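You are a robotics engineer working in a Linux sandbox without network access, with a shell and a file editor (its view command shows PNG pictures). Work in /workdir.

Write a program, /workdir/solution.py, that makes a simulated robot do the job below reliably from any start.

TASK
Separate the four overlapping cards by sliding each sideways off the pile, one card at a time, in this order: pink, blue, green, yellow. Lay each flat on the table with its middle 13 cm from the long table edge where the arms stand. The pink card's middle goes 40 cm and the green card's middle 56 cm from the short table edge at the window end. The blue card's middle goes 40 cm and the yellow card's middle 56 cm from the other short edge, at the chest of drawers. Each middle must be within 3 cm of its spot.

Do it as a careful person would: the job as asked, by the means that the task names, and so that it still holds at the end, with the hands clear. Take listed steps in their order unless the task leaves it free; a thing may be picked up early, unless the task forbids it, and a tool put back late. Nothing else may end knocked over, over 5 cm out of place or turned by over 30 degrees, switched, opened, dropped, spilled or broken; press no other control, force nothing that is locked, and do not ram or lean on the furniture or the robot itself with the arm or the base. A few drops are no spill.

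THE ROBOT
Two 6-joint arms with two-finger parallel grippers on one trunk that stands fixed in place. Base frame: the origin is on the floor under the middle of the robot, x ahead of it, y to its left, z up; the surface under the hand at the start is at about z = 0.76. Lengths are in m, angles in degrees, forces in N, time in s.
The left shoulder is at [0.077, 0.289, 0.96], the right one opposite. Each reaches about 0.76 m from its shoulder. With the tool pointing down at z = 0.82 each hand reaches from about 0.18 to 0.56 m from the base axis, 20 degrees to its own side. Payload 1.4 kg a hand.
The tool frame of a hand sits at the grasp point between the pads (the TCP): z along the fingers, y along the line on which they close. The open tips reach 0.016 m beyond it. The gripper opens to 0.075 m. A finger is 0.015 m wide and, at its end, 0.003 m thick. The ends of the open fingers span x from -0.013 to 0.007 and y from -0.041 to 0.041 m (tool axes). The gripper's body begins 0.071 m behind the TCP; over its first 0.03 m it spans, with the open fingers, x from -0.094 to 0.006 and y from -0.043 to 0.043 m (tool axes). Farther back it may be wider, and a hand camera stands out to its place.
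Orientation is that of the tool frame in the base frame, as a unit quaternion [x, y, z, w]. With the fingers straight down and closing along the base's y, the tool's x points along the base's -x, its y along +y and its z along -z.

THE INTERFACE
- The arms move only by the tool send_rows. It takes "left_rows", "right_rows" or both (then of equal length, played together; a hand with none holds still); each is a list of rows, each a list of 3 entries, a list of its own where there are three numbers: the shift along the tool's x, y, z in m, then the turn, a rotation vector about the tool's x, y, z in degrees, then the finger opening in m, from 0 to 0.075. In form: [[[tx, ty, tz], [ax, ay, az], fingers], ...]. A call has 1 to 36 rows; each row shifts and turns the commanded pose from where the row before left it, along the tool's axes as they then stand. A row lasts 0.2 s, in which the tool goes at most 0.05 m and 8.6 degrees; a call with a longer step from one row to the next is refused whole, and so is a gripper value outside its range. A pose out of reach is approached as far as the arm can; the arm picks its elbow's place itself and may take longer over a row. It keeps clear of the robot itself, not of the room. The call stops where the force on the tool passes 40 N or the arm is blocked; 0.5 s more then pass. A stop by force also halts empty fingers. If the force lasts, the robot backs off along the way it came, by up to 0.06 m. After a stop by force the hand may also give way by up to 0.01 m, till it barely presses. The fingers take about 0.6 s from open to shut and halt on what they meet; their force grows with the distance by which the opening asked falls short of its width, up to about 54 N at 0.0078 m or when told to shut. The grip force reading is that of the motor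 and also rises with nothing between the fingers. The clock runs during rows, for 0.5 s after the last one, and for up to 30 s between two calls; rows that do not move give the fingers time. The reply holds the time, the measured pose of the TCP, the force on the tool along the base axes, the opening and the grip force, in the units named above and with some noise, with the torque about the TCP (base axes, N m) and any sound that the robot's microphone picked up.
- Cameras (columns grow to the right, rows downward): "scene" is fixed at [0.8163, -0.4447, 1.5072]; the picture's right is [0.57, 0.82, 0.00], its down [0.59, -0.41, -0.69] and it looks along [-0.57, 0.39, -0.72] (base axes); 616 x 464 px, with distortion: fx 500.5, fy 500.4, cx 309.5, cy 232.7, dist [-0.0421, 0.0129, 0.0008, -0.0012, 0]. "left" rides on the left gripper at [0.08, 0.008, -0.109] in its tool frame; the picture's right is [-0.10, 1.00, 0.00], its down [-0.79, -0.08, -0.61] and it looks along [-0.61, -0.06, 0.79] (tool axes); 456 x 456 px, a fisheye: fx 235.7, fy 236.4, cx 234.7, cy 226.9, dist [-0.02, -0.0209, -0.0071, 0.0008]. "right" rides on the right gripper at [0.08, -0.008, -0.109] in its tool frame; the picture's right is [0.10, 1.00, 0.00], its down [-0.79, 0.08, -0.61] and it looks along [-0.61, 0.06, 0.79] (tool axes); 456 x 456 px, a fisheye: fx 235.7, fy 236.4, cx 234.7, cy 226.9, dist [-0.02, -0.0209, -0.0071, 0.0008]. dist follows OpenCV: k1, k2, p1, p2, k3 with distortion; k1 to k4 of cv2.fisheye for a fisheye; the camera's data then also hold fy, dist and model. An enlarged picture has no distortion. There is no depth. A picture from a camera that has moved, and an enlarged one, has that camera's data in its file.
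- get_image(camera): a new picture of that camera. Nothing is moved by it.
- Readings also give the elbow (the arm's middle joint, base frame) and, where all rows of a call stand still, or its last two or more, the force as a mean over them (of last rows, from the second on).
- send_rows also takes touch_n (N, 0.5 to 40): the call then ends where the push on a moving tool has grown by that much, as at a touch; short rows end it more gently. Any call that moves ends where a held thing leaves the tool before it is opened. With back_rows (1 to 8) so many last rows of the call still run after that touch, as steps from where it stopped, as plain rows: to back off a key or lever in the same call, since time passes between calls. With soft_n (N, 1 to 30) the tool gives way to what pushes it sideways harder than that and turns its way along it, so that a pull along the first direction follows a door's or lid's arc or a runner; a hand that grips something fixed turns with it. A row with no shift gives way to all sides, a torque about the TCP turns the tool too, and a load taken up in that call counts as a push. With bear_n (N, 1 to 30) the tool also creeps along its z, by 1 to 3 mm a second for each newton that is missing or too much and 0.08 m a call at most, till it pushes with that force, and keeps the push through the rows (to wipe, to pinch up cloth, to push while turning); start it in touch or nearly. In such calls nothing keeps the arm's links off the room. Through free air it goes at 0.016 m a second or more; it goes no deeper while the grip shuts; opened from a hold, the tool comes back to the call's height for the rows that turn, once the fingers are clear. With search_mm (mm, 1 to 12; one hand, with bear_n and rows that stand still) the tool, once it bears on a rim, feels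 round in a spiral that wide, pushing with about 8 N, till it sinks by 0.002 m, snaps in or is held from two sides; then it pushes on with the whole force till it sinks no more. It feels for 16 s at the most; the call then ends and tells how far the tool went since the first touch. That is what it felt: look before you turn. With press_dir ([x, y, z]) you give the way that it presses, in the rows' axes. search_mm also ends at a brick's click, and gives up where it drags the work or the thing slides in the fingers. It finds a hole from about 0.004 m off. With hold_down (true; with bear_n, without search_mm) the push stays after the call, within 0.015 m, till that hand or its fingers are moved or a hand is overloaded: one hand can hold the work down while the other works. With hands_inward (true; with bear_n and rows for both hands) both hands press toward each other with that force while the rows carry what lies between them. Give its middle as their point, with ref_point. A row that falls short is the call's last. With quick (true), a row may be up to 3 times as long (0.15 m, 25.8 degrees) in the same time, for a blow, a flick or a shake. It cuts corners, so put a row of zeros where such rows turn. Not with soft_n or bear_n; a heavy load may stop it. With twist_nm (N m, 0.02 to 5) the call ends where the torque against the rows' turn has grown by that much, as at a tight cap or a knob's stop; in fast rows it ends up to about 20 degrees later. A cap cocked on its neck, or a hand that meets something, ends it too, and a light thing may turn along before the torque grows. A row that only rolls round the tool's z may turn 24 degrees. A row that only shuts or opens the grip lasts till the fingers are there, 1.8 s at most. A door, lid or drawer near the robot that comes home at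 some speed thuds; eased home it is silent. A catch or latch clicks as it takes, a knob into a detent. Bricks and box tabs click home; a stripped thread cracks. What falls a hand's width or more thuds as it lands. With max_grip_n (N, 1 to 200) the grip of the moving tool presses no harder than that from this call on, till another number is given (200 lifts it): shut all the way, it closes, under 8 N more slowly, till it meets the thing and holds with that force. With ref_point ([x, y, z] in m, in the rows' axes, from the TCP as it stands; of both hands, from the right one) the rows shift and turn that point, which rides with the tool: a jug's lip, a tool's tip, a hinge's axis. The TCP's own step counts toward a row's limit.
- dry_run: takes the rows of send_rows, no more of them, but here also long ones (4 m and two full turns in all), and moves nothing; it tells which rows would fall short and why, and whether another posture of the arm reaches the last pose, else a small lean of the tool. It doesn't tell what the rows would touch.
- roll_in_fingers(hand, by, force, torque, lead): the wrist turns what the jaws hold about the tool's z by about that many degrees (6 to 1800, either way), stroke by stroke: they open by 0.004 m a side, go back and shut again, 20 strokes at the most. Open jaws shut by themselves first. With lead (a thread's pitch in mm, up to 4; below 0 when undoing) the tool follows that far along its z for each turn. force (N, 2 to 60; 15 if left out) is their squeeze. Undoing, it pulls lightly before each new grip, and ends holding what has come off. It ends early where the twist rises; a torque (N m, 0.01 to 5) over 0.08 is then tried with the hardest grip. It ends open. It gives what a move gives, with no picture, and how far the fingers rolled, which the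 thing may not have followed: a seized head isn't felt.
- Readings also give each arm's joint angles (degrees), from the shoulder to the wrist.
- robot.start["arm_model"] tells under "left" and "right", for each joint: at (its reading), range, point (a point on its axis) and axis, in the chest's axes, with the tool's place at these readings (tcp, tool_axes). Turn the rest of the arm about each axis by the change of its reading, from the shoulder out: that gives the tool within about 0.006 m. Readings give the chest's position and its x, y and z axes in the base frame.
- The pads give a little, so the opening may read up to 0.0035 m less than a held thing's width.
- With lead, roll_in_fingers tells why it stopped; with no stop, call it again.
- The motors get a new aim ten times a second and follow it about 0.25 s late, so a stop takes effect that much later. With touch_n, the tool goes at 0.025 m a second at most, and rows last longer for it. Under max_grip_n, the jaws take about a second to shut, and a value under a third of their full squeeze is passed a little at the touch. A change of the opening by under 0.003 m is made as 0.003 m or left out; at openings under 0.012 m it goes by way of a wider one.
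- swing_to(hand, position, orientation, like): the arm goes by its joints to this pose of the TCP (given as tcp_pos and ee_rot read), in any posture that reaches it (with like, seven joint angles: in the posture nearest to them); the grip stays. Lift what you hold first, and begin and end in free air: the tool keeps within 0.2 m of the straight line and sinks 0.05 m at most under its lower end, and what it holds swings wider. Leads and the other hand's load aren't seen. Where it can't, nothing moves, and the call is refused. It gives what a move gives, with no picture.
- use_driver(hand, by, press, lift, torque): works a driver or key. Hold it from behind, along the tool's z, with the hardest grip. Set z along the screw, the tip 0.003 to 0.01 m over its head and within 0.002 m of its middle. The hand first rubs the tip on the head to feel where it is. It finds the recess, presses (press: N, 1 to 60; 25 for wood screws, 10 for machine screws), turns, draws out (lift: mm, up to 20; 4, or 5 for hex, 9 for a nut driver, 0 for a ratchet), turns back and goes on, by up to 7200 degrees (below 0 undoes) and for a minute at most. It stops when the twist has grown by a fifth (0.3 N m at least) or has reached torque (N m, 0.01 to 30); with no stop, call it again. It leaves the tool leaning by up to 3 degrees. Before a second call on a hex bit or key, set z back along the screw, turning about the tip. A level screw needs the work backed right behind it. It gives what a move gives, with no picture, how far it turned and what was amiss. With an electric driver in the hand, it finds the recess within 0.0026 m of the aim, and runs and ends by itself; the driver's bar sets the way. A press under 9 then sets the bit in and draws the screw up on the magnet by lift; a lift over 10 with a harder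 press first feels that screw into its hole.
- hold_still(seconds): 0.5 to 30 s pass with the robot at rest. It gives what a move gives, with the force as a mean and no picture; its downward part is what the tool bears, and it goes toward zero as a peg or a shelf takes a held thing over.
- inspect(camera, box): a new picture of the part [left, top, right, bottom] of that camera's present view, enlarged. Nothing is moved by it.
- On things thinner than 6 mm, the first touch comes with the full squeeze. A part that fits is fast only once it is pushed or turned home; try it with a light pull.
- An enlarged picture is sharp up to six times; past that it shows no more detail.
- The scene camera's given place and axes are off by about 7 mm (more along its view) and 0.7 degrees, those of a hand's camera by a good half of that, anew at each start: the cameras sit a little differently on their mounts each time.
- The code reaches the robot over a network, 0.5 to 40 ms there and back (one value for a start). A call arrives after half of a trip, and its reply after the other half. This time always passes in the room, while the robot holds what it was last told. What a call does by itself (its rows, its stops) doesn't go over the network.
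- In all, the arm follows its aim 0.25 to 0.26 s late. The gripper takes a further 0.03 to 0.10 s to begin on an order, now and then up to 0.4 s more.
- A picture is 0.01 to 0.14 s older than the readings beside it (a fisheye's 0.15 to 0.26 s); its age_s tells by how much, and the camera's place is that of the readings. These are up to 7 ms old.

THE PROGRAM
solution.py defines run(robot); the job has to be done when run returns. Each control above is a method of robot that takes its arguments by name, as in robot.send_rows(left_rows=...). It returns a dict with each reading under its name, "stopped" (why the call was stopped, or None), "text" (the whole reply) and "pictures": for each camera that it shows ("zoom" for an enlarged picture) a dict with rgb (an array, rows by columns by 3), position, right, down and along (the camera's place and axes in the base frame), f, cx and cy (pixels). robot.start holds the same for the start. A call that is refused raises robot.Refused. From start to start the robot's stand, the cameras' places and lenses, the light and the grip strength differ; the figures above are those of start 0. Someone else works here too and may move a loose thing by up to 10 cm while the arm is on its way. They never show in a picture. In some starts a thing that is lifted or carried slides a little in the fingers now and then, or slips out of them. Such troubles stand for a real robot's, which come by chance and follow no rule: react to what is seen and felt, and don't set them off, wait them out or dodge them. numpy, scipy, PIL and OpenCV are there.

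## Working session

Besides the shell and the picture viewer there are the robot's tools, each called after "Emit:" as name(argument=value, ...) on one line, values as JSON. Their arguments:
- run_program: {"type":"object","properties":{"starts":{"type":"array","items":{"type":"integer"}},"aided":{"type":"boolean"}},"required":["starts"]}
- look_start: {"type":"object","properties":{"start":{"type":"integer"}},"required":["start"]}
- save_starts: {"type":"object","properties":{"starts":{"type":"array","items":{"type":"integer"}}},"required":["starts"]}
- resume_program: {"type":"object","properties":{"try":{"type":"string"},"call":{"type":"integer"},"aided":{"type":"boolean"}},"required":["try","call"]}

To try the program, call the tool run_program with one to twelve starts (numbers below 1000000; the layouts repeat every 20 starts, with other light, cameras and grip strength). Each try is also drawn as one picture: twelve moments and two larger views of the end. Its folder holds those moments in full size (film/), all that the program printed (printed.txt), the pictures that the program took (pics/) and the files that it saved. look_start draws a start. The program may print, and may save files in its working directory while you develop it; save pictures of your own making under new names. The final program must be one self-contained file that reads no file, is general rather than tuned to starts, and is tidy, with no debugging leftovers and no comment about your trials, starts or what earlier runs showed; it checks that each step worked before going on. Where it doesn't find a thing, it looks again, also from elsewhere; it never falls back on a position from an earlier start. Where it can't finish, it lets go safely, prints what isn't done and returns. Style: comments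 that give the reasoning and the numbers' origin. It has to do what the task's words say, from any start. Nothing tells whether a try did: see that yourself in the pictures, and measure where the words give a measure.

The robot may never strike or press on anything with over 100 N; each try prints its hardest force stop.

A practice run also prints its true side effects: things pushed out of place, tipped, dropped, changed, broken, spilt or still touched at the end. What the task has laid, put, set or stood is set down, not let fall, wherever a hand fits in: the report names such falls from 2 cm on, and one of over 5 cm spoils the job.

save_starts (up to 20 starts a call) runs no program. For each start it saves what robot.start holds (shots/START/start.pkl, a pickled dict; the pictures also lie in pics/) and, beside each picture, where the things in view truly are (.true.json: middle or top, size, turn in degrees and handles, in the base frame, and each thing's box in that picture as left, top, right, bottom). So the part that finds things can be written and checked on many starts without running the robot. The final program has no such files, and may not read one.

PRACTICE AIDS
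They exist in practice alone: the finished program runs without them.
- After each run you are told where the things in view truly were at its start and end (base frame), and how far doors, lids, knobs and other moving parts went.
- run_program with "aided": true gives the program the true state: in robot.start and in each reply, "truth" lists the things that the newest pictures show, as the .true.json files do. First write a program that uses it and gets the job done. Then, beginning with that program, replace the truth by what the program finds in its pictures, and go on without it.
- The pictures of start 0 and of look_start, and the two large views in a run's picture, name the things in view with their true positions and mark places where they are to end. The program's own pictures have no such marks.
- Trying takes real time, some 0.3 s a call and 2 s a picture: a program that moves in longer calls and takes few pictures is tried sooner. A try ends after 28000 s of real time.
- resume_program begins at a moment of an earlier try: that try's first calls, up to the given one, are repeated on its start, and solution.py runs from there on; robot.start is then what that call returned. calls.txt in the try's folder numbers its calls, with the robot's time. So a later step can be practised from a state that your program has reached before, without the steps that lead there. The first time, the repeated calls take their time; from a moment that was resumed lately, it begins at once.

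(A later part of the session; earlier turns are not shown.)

View /workdir/v/m_scene_0.png

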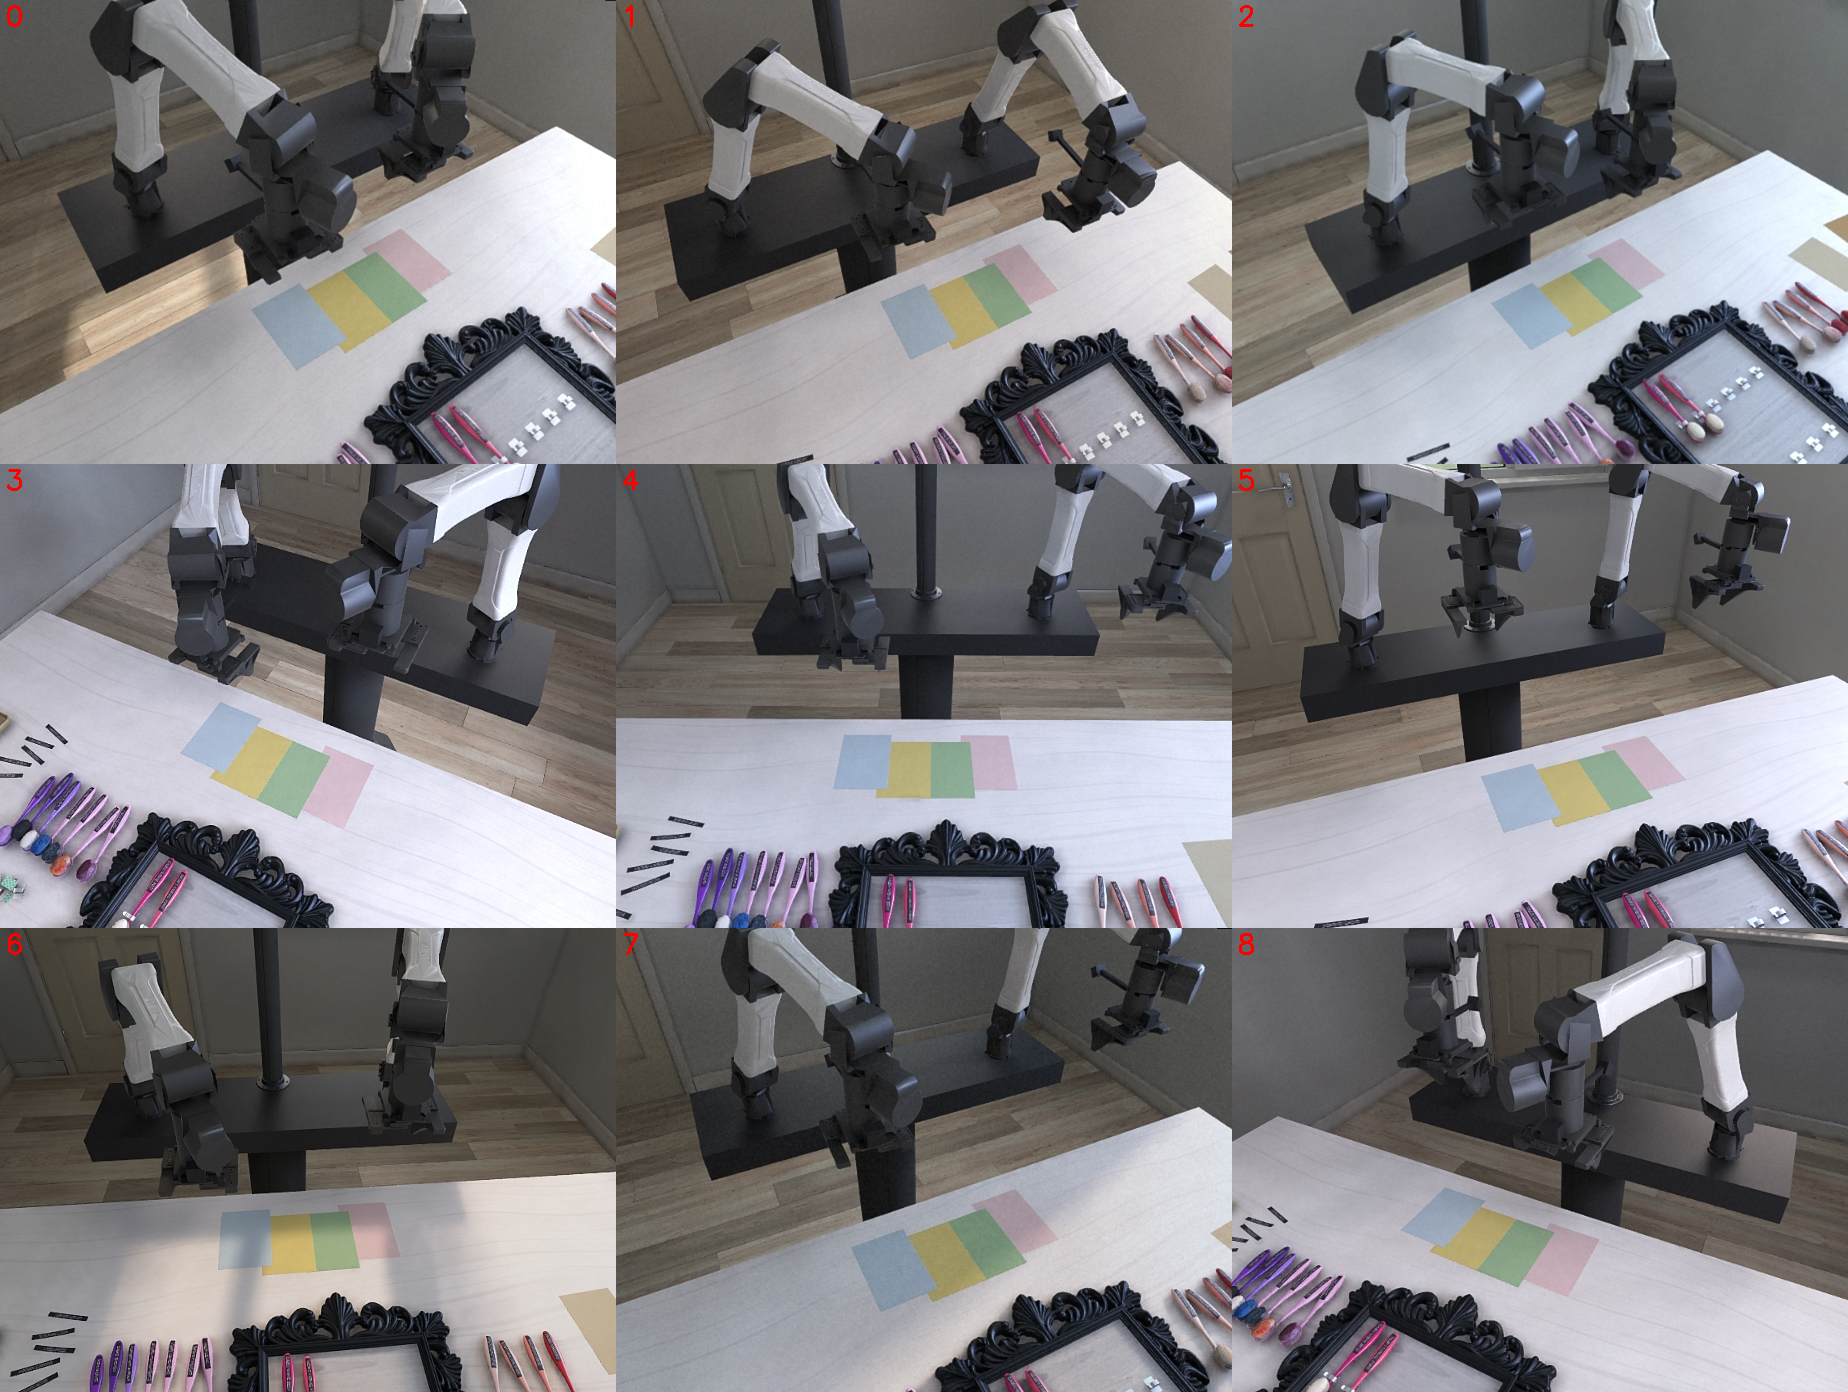

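View /workdir/v/m_scene_9.png

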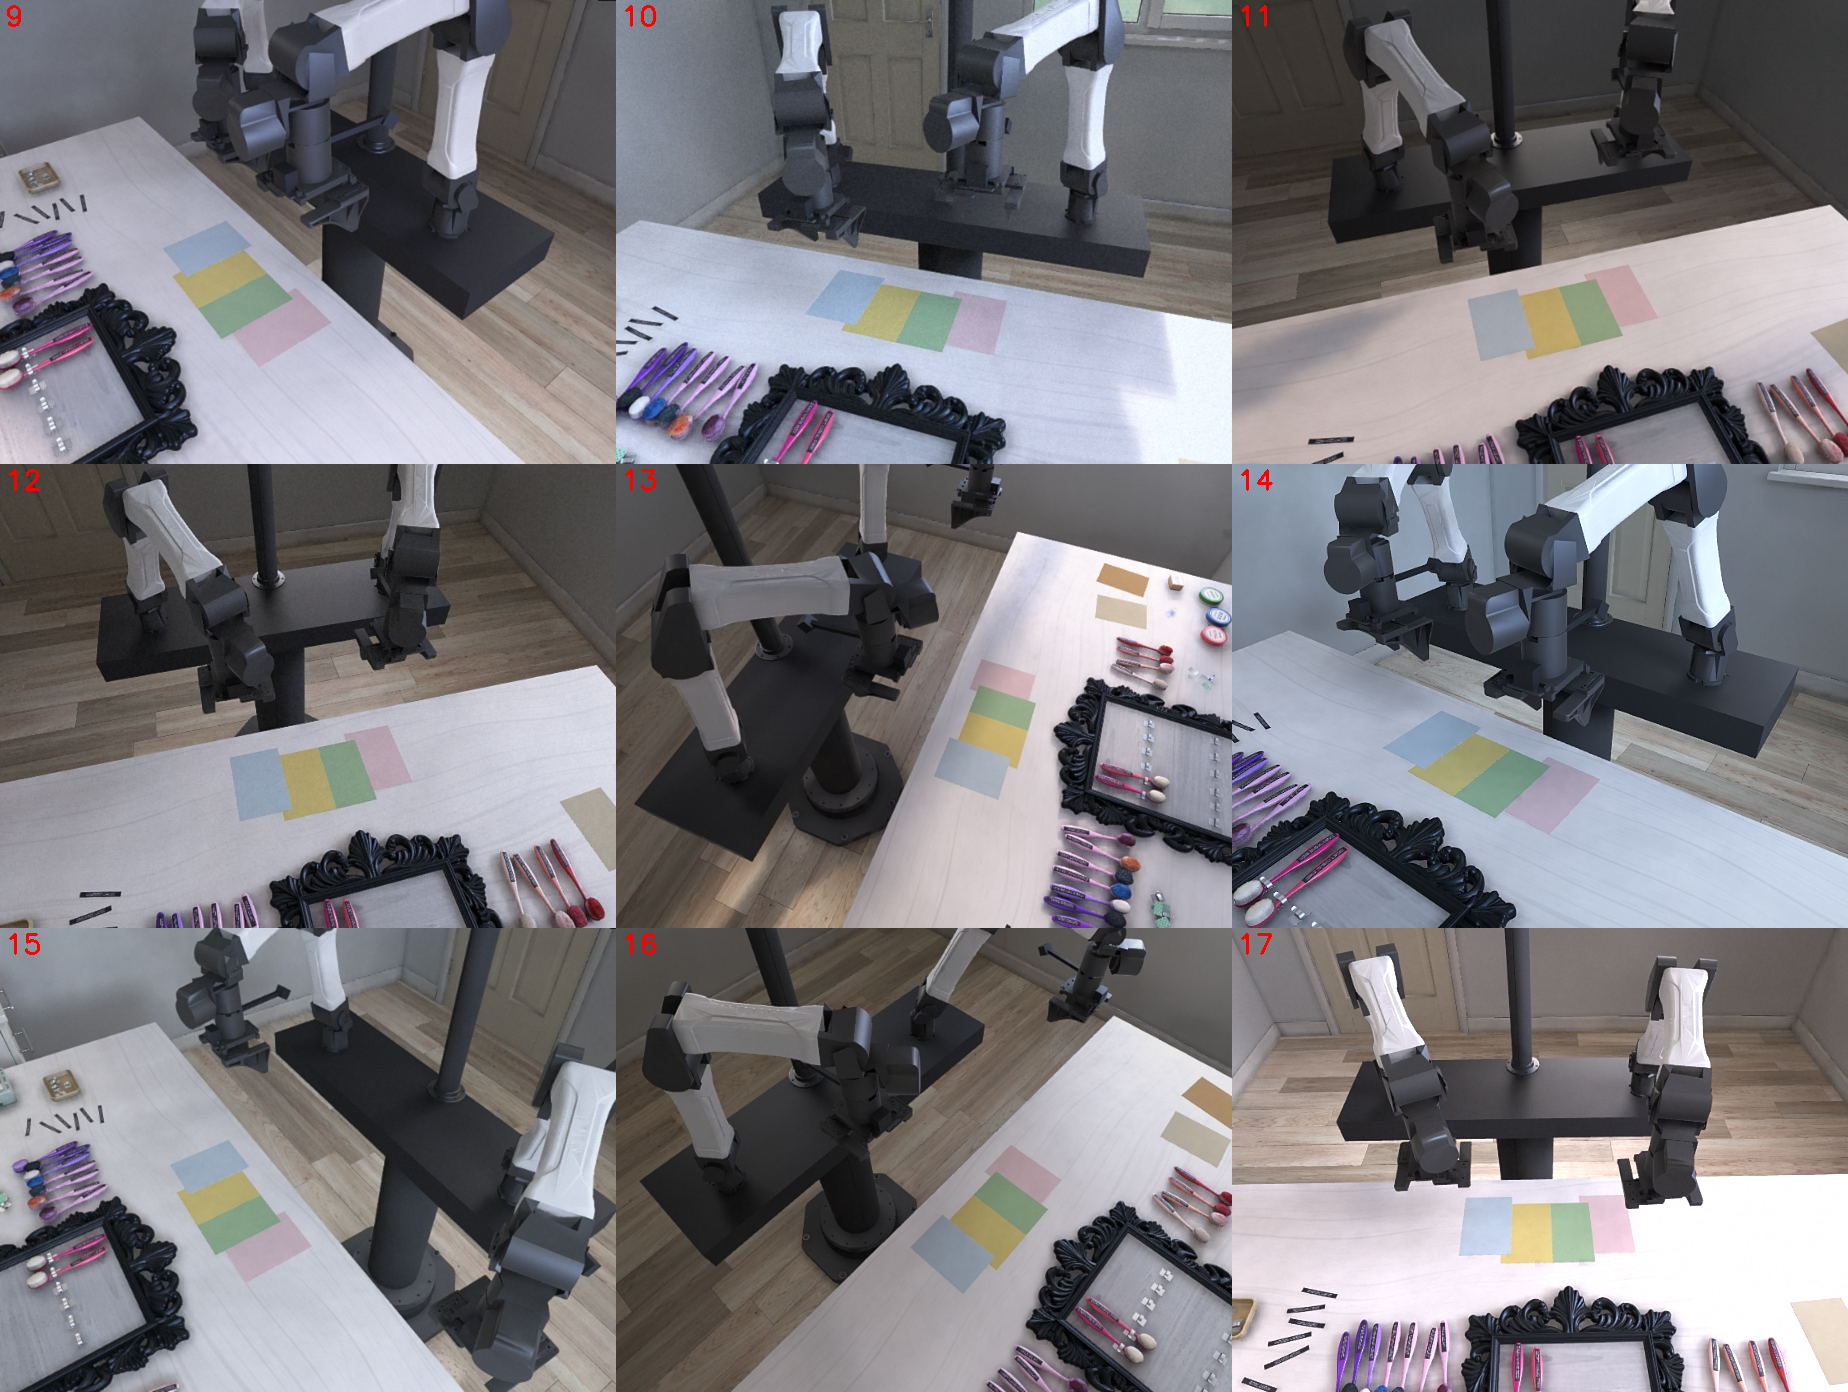

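View /workdir/v/m_left_0.png

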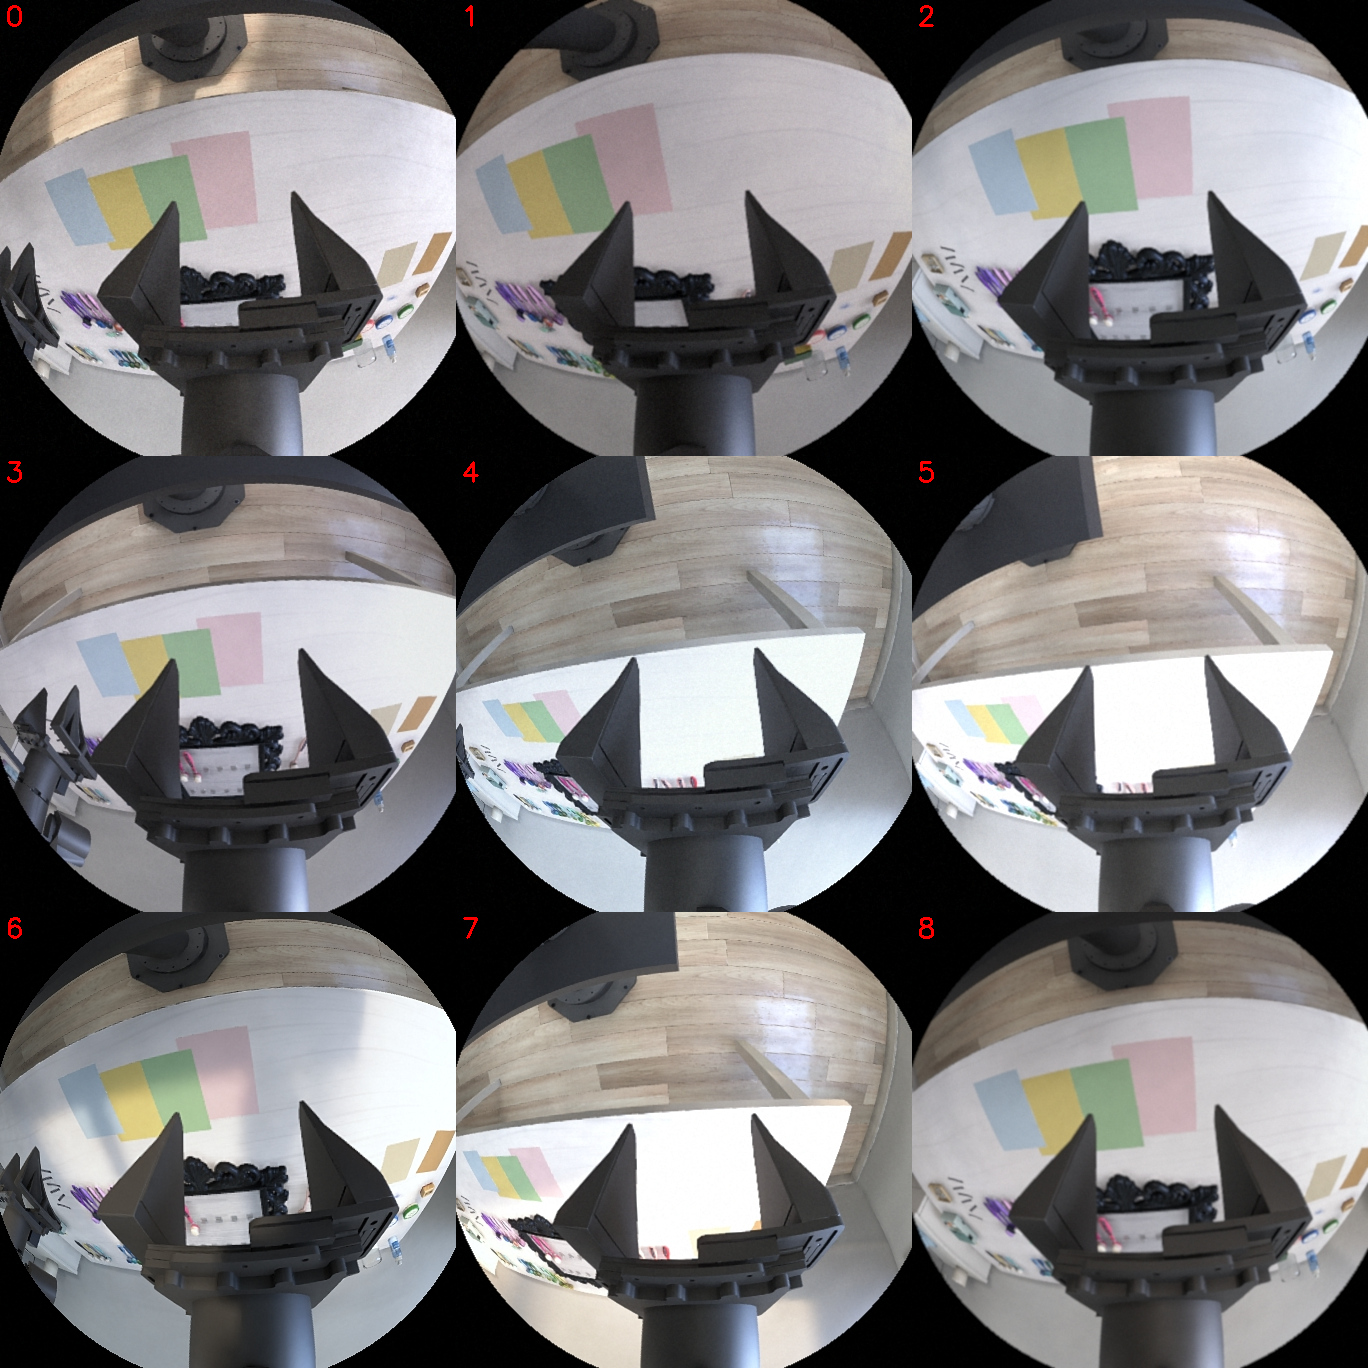

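```bash
cd /workdir; cat > solution.py <<'E'
import numpy as np, pickle
from scipy.spatial.transform import Rotation as Rot
np.set_printoptions(precision=4, suppress=True)
DOWN = Rot.from_quat([0,1,0,0])
def run(robot):
    st = {'r': robot.start}
    def pose(side):
        r = st['r']; return np.array(r[side+'_tcp_pos']), Rot.from_quat(r[side+'_ee_rot'])
    def show(tag, side):
        r = st['r']; p,R = pose(side)
        print(tag, 't',r['time'], p, (R*DOWN.inv()).as_rotvec(degrees=True).round(1), 'F', r[side+'_contact_force'], r['stopped'], r[side+'_joint angles'])
    def rows_to(side, p1, R1, opening, step=0.03):
        p0,R0 = pose(side)
        rv = (R0.inv()*R1).as_rotvec(degrees=True)
        n = int(max(1,np.ceil(np.linalg.norm(p1-p0)/step), np.ceil(np.linalg.norm(rv)/6)))
        rows=[]; R=R0
        for i in range(n):
            rows.append([R.inv().apply((p1-p0)/n).tolist(), (rv/n).tolist(), opening])
            R = R*Rot.from_rotvec(rv/n,degrees=True)
        return rows
    def go(side,p1,R1,opening=0.0,step=0.03,**kw):
        st['r']=robot.send_rows(**{side+'_rows':rows_to(side,np.array(p1),R1,opening,step)},**kw)
        show('go %s'%np.array(p1),side)
    def cards():
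        r=robot.get_image(camera='scene')
        t=r['truth']
        t=t['things'] if isinstance(t,dict) and 'things' in t else t
        c=sorted([(x['centre'],x['yaw'],x['tilt']) for x in t if x['name']=='blank card' and x['centre'][0]<0.6],key=lambda c:c[0][1])
        print(c); return c
    print(type(robot.start['truth']), [m for m in dir(robot) if not m.startswith('_')])
    c=cards()
    s='left'
    for i in range(3):
        st['r']=robot.send_rows(left_rows=[[[0,0,0],[0,0,0],0.075]]*3); show('still',s)
    print(st['r']['text'], st['r'].keys(), st['r']['pictures'].keys())
    x,y,_=c[3][0]
    go(s,[x,y+0.01,0.83],DOWN)
    for i in range(3):
        st['r']=robot.send_rows(left_rows=[[[0,0,0],[0,0,0],0.0]]*3); show('still',s)
    robot.get_image(camera='left')
    for i in range(16):
        st['r']=robot.send_rows(left_rows=[[[0,0,0.002],[0,0,0],0.0]]*2+[[[0,0,0],[0,0,0],0.0]]*2); show('down',s)
        if abs(st['r']['left_contact_force'][2])>14: break
    print(st['r']['text'])
    robot.get_image(camera='left'); cards()
    for i in range(5):
        st['r']=robot.send_rows(left_rows=[[[0,0.01,0],[0,0,0],0.0]]*5); show('slide',s)
        cards()
    robot.get_image(camera='left')
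    st['r']=robot.send_rows(left_rows=[[[0,0,-0.01],[0,0,0],0.0]]*8); show('up',s)
    cards()
    s='right'
    x,y,_=c[0][0]
    go(s,[x,y-0.01,0.83],DOWN)
    st['r']=robot.send_rows(right_rows=[[[0,0,0.004],[0,0,0],0.0]]*20,touch_n=4); show('touch',s)
    print(st['r']['text'])
    st['r']=robot.send_rows(right_rows=[[[0,0,0],[0,0,0],0.0]]*8,bear_n=4); show('bear',s)
    print(st['r']['text'])
    for i in range(3):
        st['r']=robot.send_rows(right_rows=[[[0,-0.0085,0],[0,0,0],0.0]]*10,bear_n=4); show('slide',s)
        print(st['r']['text'][-300:])
        cards()
    st['r']=robot.send_rows(right_rows=[[[0,0,-0.01],[0,0,0],0.0]]*8); show('up',s)
    cards()
    r=robot.inspect(camera='scene',box=[200,200,500,400]); print(r['text'], {k:(v if k!='rgb' else v.shape) for k,v in r['pictures']['zoom'].items()})
    r=robot.inspect(camera='left',box=[100,50,400,300]); print({k:(v if k!='rgb' else v.shape) for k,v in r['pictures']['zoom'].items()})
    print(robot.dry_run(left_rows=[[[-0.2,-0.3,0],[0,0,0],0.0]]))
E
```

```text
(no output)
```

Emit:
run_program(starts=[0], aided=true)

```text
start 0: the program ran to its end; ended at 57 s after 54 calls; force stops 0; side effects: none; picture: runs/003_start0/film.png
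truly, at the start (base frame, m): blank card middle [0.39, 0.08, 0.76], turned -90.0 degrees; front table strip top [0.395, -0.05, 0.76], turned -90.0 degrees; blank card middle [0.39, -0.175, 0.761], turned -90.0 degrees; blank card middle [0.41, -0.005, 0.761], turned -90.0 degrees; blank card middle [0.41, -0.09, 0.761], turned -90.0 degrees; blending brush middle [0.675, -0.229, 0.772], turned 9.0 degrees; label strip middle [0.542, -0.487, 0.76], its own corners [[0.545, -0.45, 0.761], [0.53, -0.522, 0.761], [0.539, -0.524, 0.761], [0.554, -0.452, 0.761]], 100% lying open; blending brush middle [0.678, -0.294, 0.772], turned -1.0 degrees; blending brush middle [0.687, -0.26, 0.772], turned -5.0 degrees; blending brush middle [0.676, -0.323, 0.772], turned 1.0 degrees; blending brush middle [0.679, -0.353, 0.772], turned 5.0 degrees; label strip middle [0.574, -0.502, 0.761], its own corners [[0.565, -0.468, 0.762], [0.574, -0.537, 0.762], [0.583, -0.536, 0.762], [0.574, -0.467, 0.762]], 100% lying open; blending brush middle [0.672, -0.379, 0.772], turned 4.0 degrees; blending brush middle [0.722, -0.105, 0.781], turned -1.0 degrees; label strip middle [0.602, -0.491, 0.761], its own corners [[0.603, -0.456, 0.762], [0.592, -0.525, 0.763], [0.601, -0.526, 0.763], [0.612, -0.457, 0.762]], 100% lying open; blending brush middle [0.729, -0.07, 0.781], turned 2.0 degrees
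truly, at the end (base frame, m): blank card middle [0.388, 0.295, 0.76], turned -85.0 degrees; front table strip top [0.395, -0.05, 0.76], turned -90.0 degrees; blank card middle [0.393, -0.428, 0.761], turned -174.0 degrees; blank card middle [0.411, -0.007, 0.76], turned -90.0 degrees; blank card middle [0.483, -0.436, 0.76], turned -173.0 degrees; label strip middle [0.538, -0.512, 0.761], its own corners [[0.531, -0.476, 0.762], [0.536, -0.549, 0.761], [0.545, -0.549, 0.761], [0.54, -0.476, 0.762]], 100% lying open; label strip middle [0.574, -0.502, 0.761], its own corners [[0.565, -0.468, 0.762], [0.574, -0.537, 0.762], [0.583, -0.536, 0.762], [0.574, -0.467, 0.762]], 100% lying open; label strip middle [0.602, -0.491, 0.761], its own corners [[0.603, -0.456, 0.762], [0.592, -0.525, 0.763], [0.601, -0.526, 0.763], [0.612, -0.457, 0.762]], 100% lying open; label strip middle [0.63, -0.513, 0.76], its own corners [[0.616, -0.478, 0.761], [0.635, -0.551, 0.761], [0.643, -0.548, 0.761], [0.625, -0.476, 0.761]], 100% lying open; loose clip tongue middle [0.607, -0.617, 0.771], turned to -0.0 degrees (shut 0.0, open 28.0); label strip middle [0.662, -0.506, 0.761], its own corners [[0.641, -0.475, 0.761], [0.675, -0.542, 0.761], [0.683, -0.537, 0.761], [0.649, -0.471, 0.761]], 100% lying open; loose clip tongue middle [0.58, -0.648, 0.771], turned to -0.0 degrees (shut 0.0, open 28.0); adhesive clip middle [0.607, -0.618, 0.765], turned -78.0 degrees; adhesive clip middle [0.581, -0.648, 0.765], turned -10.0 degrees; blank card middle [0.65, 0.465, 0.76], turned -86.0 degrees; clip tray middle [0.595, -0.65, 0.768], turned -90.0 degrees
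truly, parts that move: first lower clip tongue turns from 0 (shut) to 28 (open) degrees: -0 at the start, -0 to -0 on the way, -0 at the end; second lower clip tongue turns from 0 (shut) to 28 (open) degrees: -0 at the start, -0 to -0 on the way, -0 at the end; third lower clip tongue turns from 0 (shut) to 28 (open) degrees: -0 at the start, -0 to -0 on the way, -0 at the end; fourth lower clip tongue turns from 0 (shut) to 28 (open) degrees: -0 at the start, -0 to -0 on the way, -0 at the end; loose clip tongue turns from 0 (shut) to 28 (open) degrees: -0 at the start, -0 to -0 on the way, -0 at the end; loose clip tongue turns from 0 (shut) to 28 (open) degrees: -0 at the start, -0 to -0 on the way, -0 at the end
aw': -173.0, 'tilt': 0, 'foot_top_z': [0.76, 0.76]}, {'name': 'label strip', 'centre': [0.538, -0.512, 0.761], 'corners': [[0.545, -0.549, 0.761], [0.54, -0.476, 0.762], [0.531, -0.476, 0.762], [0.536, -0.549, 0.761]], 'top_z': 0.762, 'own_corners': [[0.531, -0.476, 0.762], [0.536, -0.549, 0.761], [0.545, -0.549, 0.761], [0.54, -0.476, 0.762]], 'lies_open': 1.0}, {'name': 'label strip', 'centre': [0.574, -0.502, 0.761], 'corners': [[0.583, -0.536, 0.762], [0.574, -0.467, 0.762], [0.565, -0.468, 0.762], [0.574, -0.537, 0.762]], 'top_z': 0.762, 'own_corners': [[0.565, -0.468, 0.762], [0.574, -0.537, 0.762], [0.583, -0.536, 0.762], [0.574, -0.467, 0.762]], 'lies_open': 1.0}, {'name': 'label strip', 'centre': [0.602, -0.491, 0.761], 'corners': [[0.612, -0.457, 0.762], [0.603, -0.456, 0.762], [0.592, -0.525, 0.763], [0.601, -0.526, 0.763]], 'top_z': 0.763, 'own_corners': [[0.603, -0.456, 0.762], [0.592, -0.525, 0.763], [0.601, -0.526, 0.763], [0.612, -0.457, 0.762]], 'lies_open': 1.0}, {'name': 'label strip', 'centre': [0.63, -0.513, 0.76], 'corners': [[0.643, -0.548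, 0.761], [0.625, -0.476, 0.761], [0.616, -0.478, 0.761], [0.635, -0.551, 0.761]], 'top_z': 0.761, 'own_corners': [[0.616, -0.478, 0.761], [0.635, -0.551, 0.761], [0.643, -0.548, 0.761], [0.625, -0.476, 0.761]], 'lies_open': 1.0}, {'name': 'label strip', 'centre': [0.662, -0.506, 0.761], 'corners': [[0.683, -0.537, 0.761], [0.649, -0.471, 0.761], [0.641, -0.475, 0.761], [0.675, -0.542, 0.761]], 'top_z': 0.761, 'own_corners': [[0.641, -0.475, 0.761], [0.675, -0.542, 0.761], [0.683, -0.537, 0.761], [0.649, -0.471, 0.761]], 'lies_open': 1.0}, {'name': 'adhesive clip', 'centre': [0.581, -0.648, 0.765], 'size': [0.016, 0.024, 0.001], 'yaw': -10.0, 'tilt': 0, 'foot_top_z': [0.764, 0.766]}, {'name': 'blank card', 'centre': [0.65, 0.465, 0.76], 'size': [0.105, 0.148, 0.0], 'yaw': -86.0, 'tilt': 0, 'foot_top_z': [0.76, 0.76]}, {'name': 'clip tray', 'centre': [0.595, -0.65, 0.768], 'size': [0.11, 0.075, 0.016], 'yaw': -90.0, 'tilt': 0, 'foot_top_z': [0.76, 0.776]}, {'name': 'blending brush', 'centre': [0.672, -0.379, 0.772], 'size': [0.149, 0.026, 0.024], 'yaw': 4.0, 'tilt': 0, 'foot_top_z': [0.76, 0.783]}, {'name': 'adhesive clip', 'centre': [0.612, -0.651, 0.765], 'size': [0.016, 0.024, 0.001], 'yaw': 5.0, 'tilt': 0, 'foot_top_z': [0.764, 0.766]}, {'name': 'blending brush', 'centre': [0.679, -0.353, 0.772], 'size': [0.149, 0.023, 0.024], 'yaw': 5.0, 'tilt': 0, 'foot_top_z': [0.76, 0.783]}], 'pictures': {}}
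```

```bash
cd /workdir; cut -c1-420 runs/003_start0/printed.txt | grep -v '^\(right\|left\|chest\)_\?'; ls runs/003_start0 runs/003_start0/pics runs/003_start0/film
```

```text
<class 'list'> ['Refused', 'start']
[([0.39, -0.175, 0.761], -90.0, 0), ([0.41, -0.09, 0.761], -90.0, 0), ([0.41, -0.005, 0.761], -90.0, 0), ([0.39, 0.08, 0.76], -90.0, 0)]
still t 1.2 [0.3186 0.0995 0.9475] [-0.5 -0.3  0. ] F [0.2, 0.2, -0.6] None [33.4, 19.8, 0.0, 88.6, 71.1, 89.7, 33.4]
still t 2.3 [0.3186 0.0995 0.9475] [-0.5 -0.3  0. ] F [-0.9, -0.5, 0.1] None [33.4, 19.8, 0.0, 88.6, 71.1, 89.7, 33.4]
still t 3.5 [0.3186 0.0995 0.9475] [-0.5 -0.3  0. ] F [0.1, -0.6, -0.2] None [33.4, 19.8, 0.0, 88.6, 71.1, 89.7, 33.4]
time: 3.5
go [0.39 0.09 0.83] t 5.0 [0.3866 0.0892 0.8327] [-0.5 -0.1  0. ] F [-7.1, 4.0, 0.0] None [29.5, 39.9, 0.0, 84.6, 55.3, 89.7, 29.5]
still t 6.1 [0.3868 0.0892 0.8328] [-0.5 -0.1  0. ] F [-4.7, 0.9, 0.5] None [29.5, 39.9, 0.0, 84.5, 55.2, 89.7, 29.5]
still t 7.2 [0.3869 0.0892 0.8328] [-0.5 -0.1  0. ] F [-3.5, 1.5, -0.5] None [29.5, 39.9, 0.0, 84.5, 55.2, 89.7, 29.5]
still t 8.4 [0.3869 0.0892 0.8328] [-0.5 -0.1  0. ] F [-4.8, 2.3, 0.8] None [29.5, 39.9, 0.0, 84.5, 55.2, 89.7, 29.5]
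down t 9.8 [0.3876 0.089  0.8289] [-0.3  0.   0. ] F [-3.0, 2.5, 0.9] None [29.5, 40.5, 0.0, 84.5, 54.8, 89.7, 29.4]
down t 11.1 [0.3882 0.0886 0.8261] [-0.3 -0.1  0. ] F [-2.8, 0.9, 1.1] None [29.5, 40.9, 0.0, 84.5, 54.4, 89.7, 29.4]
down t 12.4 [0.3896 0.088  0.8228] [-0.5 -0.1  0. ] F [-2.4, 0.4, 1.4] None [29.5, 41.4, 0.0, 84.5, 53.8, 89.7, 29.5]
down t 13.7 [0.3906 0.0872 0.8199] [-0.5 -0.3  0. ] F [-1.0, -1.0, 0.7] None [29.5, 41.7, 0.0, 84.6, 53.2, 89.7, 29.4]
down t 15.1 [0.3909 0.0874 0.8155] [-0.5 -0.3  0. ] F [0.4, -1.1, 1.7] None [29.5, 42.1, 0.0, 85.0, 52.3, 89.7, 29.4]
down t 16.4 [0.3909 0.0874 0.8123] [-0.5 -0.3  0. ] F [0.1, -0.2, 2.6] None [29.5, 42.3, 0.0, 85.4, 51.7, 89.7, 29.4]
down t 17.7 [0.39   0.0876 0.8074] [-0.3 -0.2 -0.1] F [-1.1, 0.5, 1.4] None [29.5, 42.9, 0.0, 85.7, 51.1, 89.7, 29.4]
down t 19.1 [0.3906 0.0873 0.8035] [-0.5 -0.3  0. ] F [-1.3, 0.6, 1.6] None [29.5, 43.2, 0.0, 86.0, 50.3, 89.7, 29.4]
down t 20.4 [0.3915 0.087  0.7998] [-0.5 -0.3  0. ] F [0.1, 0.9, 1.5] None [29.5, 43.7, 0.0, 86.0, 49.7, 89.7, 29.4]
down t 21.7 [0.3917 0.0867 0.7955] [-0.5 -0.3 -0.1] F [-0.6, 0.5, 2.3] None [29.5, 44.2, 0.0, 86.2, 48.9, 89.7, 29.4]
down t 23.1 [0.3909 0.0875 0.7914] [-0.5 -0.3 -0.1] F [-0.5, 0.2, 1.5] None [29.5, 44.5, 0.0, 86.7, 48.3, 89.7, 29.4]
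down t 24.4 [0.3911 0.0873 0.7879] [-0.5 -0.3 -0.1] F [-1.1, 0.4, 1.0] None [29.5, 44.9, 0.0, 87.0, 47.6, 89.7, 29.4]
down t 25.7 [0.3917 0.0871 0.7834] [-0.5 -0.5  0. ] F [-0.3, 0.2, 0.8] None [29.5, 45.4, 0.0, 87.1, 46.9, 89.7, 29.4]
down t 27.1 [0.3909 0.0871 0.7799] [-0.5 -0.5  0. ] F [-0.7, -1.4, 1.8] None [29.5, 45.7, 0.0, 87.4, 46.3, 89.7, 29.4]
down t 28.4 [0.3911 0.0873 0.7768] [-0.5 -0.5  0. ] F [-1.3, -0.4, 1.7] None [29.5, 46.1, 0.0, 87.5, 45.8, 89.7, 29.4]
down t 29.7 [0.3912 0.0873 0.7765] [-0.5 -0.5  0. ] F [-1.6, 0.1, 4.0] None [29.5, 46.1, 0.0, 87.5, 45.7, 89.7, 29.4]
time: 29.7
[([0.39, -0.175, 0.761], -90.0, 0), ([0.41, -0.09, 0.761], -90.0, 0), ([0.41, -0.005, 0.761], -90.0, 0), ([0.39, 0.08, 0.76], -90.0, 0)]
slide t 31.3 [0.395  0.1225 0.7767] [-3.4 -0.9 -0.1] F [4.2, -5.2, 4.2] None [24.0, 42.4, 0.0, 94.5, 40.9, 87.1, 23.9]
[([0.39, -0.175, 0.761], -90.0, 0), ([0.41, -0.09, 0.761], -90.0, 0), ([0.41, -0.005, 0.76], -90.0, 0), ([0.392, 0.109, 0.76], -89.0, 0)]
slide t 32.9 [0.396  0.1722 0.7759] [-3.4 -0.9 -0.1] F [4.1, -4.2, 4.7] None [17.3, 39.5, 0.0, 99.9, 38.7, 87.0, 17.2]
[([0.39, -0.175, 0.761], -90.0, 0), ([0.41, -0.09, 0.761], -90.0, 0), ([0.41, -0.005, 0.76], -90.0, 0), ([0.392, 0.153, 0.76], -88.0, 0)]
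slide t 34.5 [0.3954 0.2244 0.7756] [-3.2 -0.9 -0.1] F [2.6, -3.7, 3.3] None [10.0, 37.5, 0.0, 103.7, 37.4, 87.0, 9.9]
[([0.39, -0.175, 0.761], -90.0, 0), ([0.41, -0.09, 0.761], -90.0, 0), ([0.41, -0.005, 0.76], -90.0, 0), ([0.391, 0.199, 0.76], -87.0, 0)]
slide t 36.0 [0.3962 0.2756 0.7753] [-3.2 -0.9 -0.1] F [3.0, -2.4, 4.8] None [2.3, 36.8, 0.0, 105.1, 37.1, 86.9, 2.3]
[([0.39, -0.175, 0.761], -90.0, 0), ([0.41, -0.09, 0.761], -90.0, 0), ([0.41, -0.005, 0.76], -90.0, 0), ([0.391, 0.245, 0.76], -86.0, 0)]
slide t 37.6 [0.3941 0.3279 0.775 ] [-2.5 -0.7  0. ] F [-2.7, -2.4, 4.9] None [-5.3, 36.9, 0.0, 105.0, 37.7, 87.5, -5.4]
[([0.39, -0.175, 0.761], -90.0, 0), ([0.41, -0.09, 0.761], -90.0, 0), ([0.41, -0.005, 0.76], -90.0, 0), ([0.389, 0.292, 0.76], -85.0, 0)]
up t 39.8 [0.3878 0.3372 0.8399] [-0.7  1.  -0.1] F [-0.3, 0.0, -2.0] None [-6.0, 29.8, 0.0, 99.8, 51.5, 89.4, -6.0]
[([0.39, -0.175, 0.761], -90.0, 0), ([0.41, -0.09, 0.761], -90.0, 0), ([0.41, -0.005, 0.76], -90.0, 0), ([0.388, 0.295, 0.76], -85.0, 0)]
go [ 0.39  -0.185  0.83 ] t 41.2 [ 0.3841 -0.1845  0.8317] [ 0.   0.5 -0.3] F [-5.5, -0.8, 0.2] None [17.4, 32.4, 0.0, 97.6, 50.5, 89.9, 17.6]
touch t 45.0 [ 0.3925 -0.1816  0.7768] [ 0.3 -0.6 -0.2] F [-0.2, 0.6, -0.1] stopped in row 16 (right hand): the force on the tool changed by as much as was asked; the commanded pose now lies on the row's line, as far along as the tool got [17.4, 39.2, 0.0, 100.2, 39.9, 89.9, 17.6]
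time: 45.0
stopped in row 16 (right hand): the force on the tool changed by as much as was asked; the commanded pose now lies on the row's line, as far along as the tool got
bear t 47.1 [ 0.3925 -0.1817  0.776 ] [ 0.3 -0.6 -0.2] F [-1.0, -0.2, 6.4] None [17.3, 39.3, 0.0, 100.2, 39.8, 89.9, 17.6]
time: 47.1
slide t 49.7 [ 0.4032 -0.2518  0.7755] [ 3.8 -2.3 -0.6] F [4.1, 3.9, 8.4] None [5.6, 36.9, 0.0, 104.5, 35.9, 86.5, 6.3]
_grasp_force: 41.5
[([0.403, -0.242, 0.76], -107.0, 0), ([0.447, -0.163, 0.76], -107.0, 0), ([0.411, -0.007, 0.76], -90.0, 0), ([0.388, 0.295, 0.76], -85.0, 0)]
slide t 52.2 [ 0.3972 -0.3426  0.7757] [ 2.1 -1.9 -0.5] F [-3.9, 3.6, 8.8] None [-7.5, 36.6, 0.0, 105.0, 36.8, 87.7, -6.9]
asp_force: 41.6
[([0.4, -0.337, 0.761], -140.0, 0), ([0.48, -0.296, 0.76], -141.0, 0), ([0.411, -0.007, 0.76], -90.0, 0), ([0.388, 0.295, 0.76], -85.0, 0)]
slide t 54.8 [ 0.3908 -0.4296  0.7762] [ 1.6 -0.7 -0.5] F [-3.7, 1.9, 5.0] None [-19.9, 40.0, 0.0, 98.9, 41.0, 88.2, -19.4]
0.0
[([0.484, -0.435, 0.76], -173.0, 0), ([0.394, -0.427, 0.761], -174.0, 0), ([0.411, -0.007, 0.76], -90.0, 0), ([0.388, 0.295, 0.76], -85.0, 0)]
up t 57.0 [ 0.3886 -0.4335  0.837 ] [ 1.1  0.2 -0.3] F [-0.2, 0.3, -3.1] None [-20.2, 34.0, 0.0, 93.6, 53.0, 88.9, -19.9]
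[([0.483, -0.436, 0.76], -173.0, 0), ([0.393, -0.428, 0.761], -174.0, 0), ([0.411, -0.007, 0.76], -90.0, 0), ([0.388, 0.295, 0.76], -85.0, 0)]
2.04 times; it has an f, cx and cy of its own {'position': array([ 0.8163, -0.4447,  1.5072]), 'right': array([0.5658, 0.8245, 0.    ]), 'down': array([ 0.5949, -0.4082, -0.6925]), 'along': array([-0.571 ,  0.3918, -0.7214]), 'f': 1018.6, 'cx': 223.8, 'cy': 92.5, 'age_s': 0.05, 'rgb': (462, 616, 3)}
{'position': array([0.3095, 0.3461, 0.9502]), 'right': array([ 0.0988,  0.995 , -0.0149]), 'down': array([ 0.7959, -0.0701,  0.6015]), 'along': array([ 0.5974, -0.0713, -0.7987]), 'f': 202.7, 'cx': 185.6, 'cy': 331.2, 'age_s': 0.233, 'rgb': (456, 456, 3)}
{'stopped': None, 'text': 'left hand would fall short: row 1 (row 1: joint 4 at its end (1 is at the shoulder); short by 0.133 m and 0.0 degrees; no clear posture reaches the last pose from here)', 'left hand would fall short': 'row 1 (row 1: joint 4 at its end (1 is at the shoulder); short by 0.133 m and 0.0 degrees; no clear posture reaches the last pose from here)', 'truth': [{'name': 'blank card', 'centre': [0.38
runs/003_start0:
calls.txt
film
film.png
pics
printed.txt
solution.py

runs/003_start0/film:
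00_0s.png
01_6s.png
02_12s.png
03_23s.png
04_30s.png
05_33s.png
06_34s.png
07_38s.png
08_45s.png
09_52s.png
10_55s.png
11_57s.png

runs/003_start0/pics:
000_left.json
000_left.png
000_right.json
000_right.png
000_scene.json
000_scene.png
001_scene.json
001_scene.png
010_left.json
010_left.png
031_left.json
031_left.png
032_scene.json
032_scene.png
034_scene.json
034_scene.png
036_scene.json
036_scene.png
038_scene.json
038_scene.png
040_scene.json
040_scene.png
042_scene.json
042_scene.png
043_left.json
043_left.png
045_scene.json
045_scene.png
051_scene.json
051_scene.png
053_scene.json
053_scene.png
055_scene.json
055_scene.png
057_scene.json
057_scene.png
058_zoom.json
058_zoom.png
059_zoom.json
059_zoom.png
```

View /workdir/runs/003_start0/film.png

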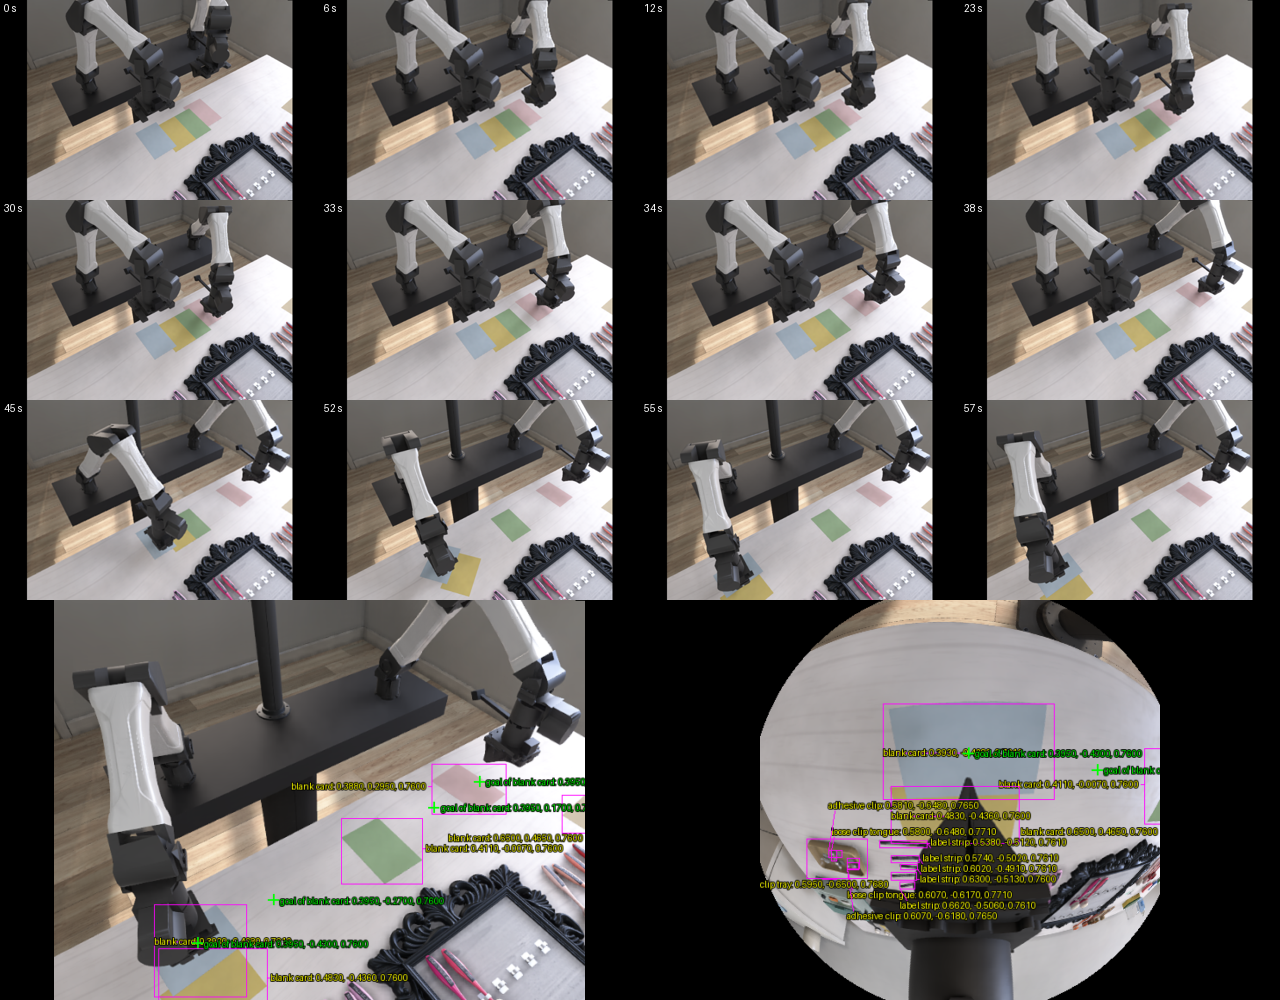

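```bash
cd /workdir; mkdir -p parts; cat > parts/exp_lib.py <<'E'
import numpy as np, pickle
from scipy.spatial.transform import Rotation as Rot
np.set_printoptions(precision=4, suppress=True, linewidth=200)
DOWN = Rot.from_quat([0,1,0,0])
def lean(side, fwd, out, yaw=0):
    sg = 1 if side=='left' else -1
    return Rot.from_rotvec([-sg*out, -fwd, 0],degrees=True)*Rot.from_euler('z',yaw,degrees=True)*DOWN
class Rig:
    def __init__(s, robot):
        s.robot=robot; s.r=robot.start
        s.rot={k:Rot.from_quat(s.r[k+'_ee_rot']) for k in ('left','right')}
        s.open={'left':0.0,'right':0.0}
    def pos(s,k): return np.array(s.r[k+'_tcp_pos'])
    def tip(s,k): return s.pos(k)+Rot.from_quat(s.r[k+'_ee_rot']).apply([-0.003,0,0.016])
    def show(s,tag,k):
        R=Rot.from_quat(s.r[k+'_ee_rot'])
        print(tag,k,'t',s.r['time'],'tip',s.tip(k),(R*s.rot[k].inv()).as_rotvec(degrees=True).round(1),'F',s.r[k+'_contact_force'],(s.r['stopped'] or '')[:70],s.r[k+'_joint angles'])
        for l in s.r['text'].split('\n'):
            if not l.startswith(('left_','right_','chest','time','stopped')): print('   |',l[:300])
    def rows(s,k,p1,R1,n):
        p0=s.pos(k);R=s.rot[k]; rv=(R.inv()*R1).as_rotvec(degrees=True); rows=[]
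        for i in range(n):
            rows.append([R.inv().apply((p1-p0)/n).tolist(),(rv/n).tolist(),s.open[k]]); R=R*Rot.from_rotvec(rv/n,degrees=True)
        s.rot[k]=R1
        return rows
    def go(s,k,tip,R1,step=0.03,quiet=False,**kw):
        p1=np.array(tip)-R1.apply([-0.003,0,0.016])
        n=int(max(1,np.ceil(np.linalg.norm(p1-s.pos(k))/step),np.ceil(np.degrees((s.rot[k].inv()*R1).magnitude())/6)))
        s.r=s.robot.send_rows(**{k+'_rows':s.rows(k,p1,R1,n)},**kw)
        if not quiet: s.show('go',k)
    def shift(s,k,d,n,tag='shift',**kw):
        if 'bear_n' in kw: kw['press_dir']=s.rot[k].inv().apply([0,0,-1]).tolist()
        s.r=s.robot.send_rows(**{k+'_rows':[[s.rot[k].inv().apply(np.array(d)/n).tolist(),[0,0,0],s.open[k]]]*n},**kw)
        if tag: s.show(tag,k)
    def press(s,k,xy,R,f,**kw):
        s.go(k,[xy[0],xy[1],0.81],R,quiet=True); s.go(k,[xy[0],xy[1],0.785],R,step=0.01)
        s.shift(k,[0,0,-0.04],12,'touch',touch_n=4)
        s.shift(k,[0,0,0],6,'bear',bear_n=f,**kw)
    def cards(s,pic=False):
        r=s.robot.get_image(camera='scene') if pic else s.r
        c=sorted([(x['centre'],x['yaw']) for x in r['truth'] if x['name']=='blank card' and x['centre'][0]<0.6],key=lambda c:c[0][1])
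        print('      cards',c); return c
E
cat parts/exp_lib.py > solution.py; cat >> solution.py <<'E'
def run(robot):
    g=Rig(robot); c=g.cards()
    L=lean('left',25,15); R=lean('right',25,15)
    g.go('right',[0.42,-0.33,0.88],R)
    x,y,_=c[3][0]
    g.press('left',(x,y+0.01),L,4); g.cards()
    for i in range(2):
        g.shift('left',[0,0.125,0],15,bear_n=4); g.cards()
    g.shift('left',[0,0,0.06],6); c=g.cards(True)
    x,y,_=c[1][0]
    g.press('left',(x,y+0.02),lean('left',30,22),4,hold_down=True); g.cards()
    x,y,_=c[0][0]
    g.press('right',(x,y-0.025),R,4); g.cards(True)
    robot.get_image(camera='left');robot.get_image(camera='right')
    for i in range(3):
        g.shift('right',[0,-0.02,0],5,bear_n=4); g.cards()
    g.shift('right',[0,-0.195,0],24,bear_n=4); g.cards()
    g.shift('right',[0,0,0.06],6); g.shift('left',[0,0,0.06],6); g.shift('left',[0,0.1,0],4); c=g.cards(True)
    x,y,_=c[1][0]
    g.press('right',(x,y-0.035),R,3,hold_down=True); g.cards()
    x,y,_=c[2][0]
    g.press('left',(x,y+0.02),L,5); g.cards(True)
    for i in range(3):
        g.shift('left',[0,0.02,0],5,bear_n=5); g.cards()
    g.shift('left',[-0.015,0.115,0],15,bear_n=5); g.cards()
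    g.shift('left',[0,0,0.06],6); g.shift('right',[0,0,0.06],6);  c=g.cards(True)
    x,y,_=c[1][0]
    g.press('right',(x,y),R,4); g.cards()
    g.shift('right',[-0.015,-0.18,0],24,bear_n=4); g.cards()
    g.shift('right',[0,0,0.06],6);  c=g.cards(True)
E
```

```text
(no output)
```

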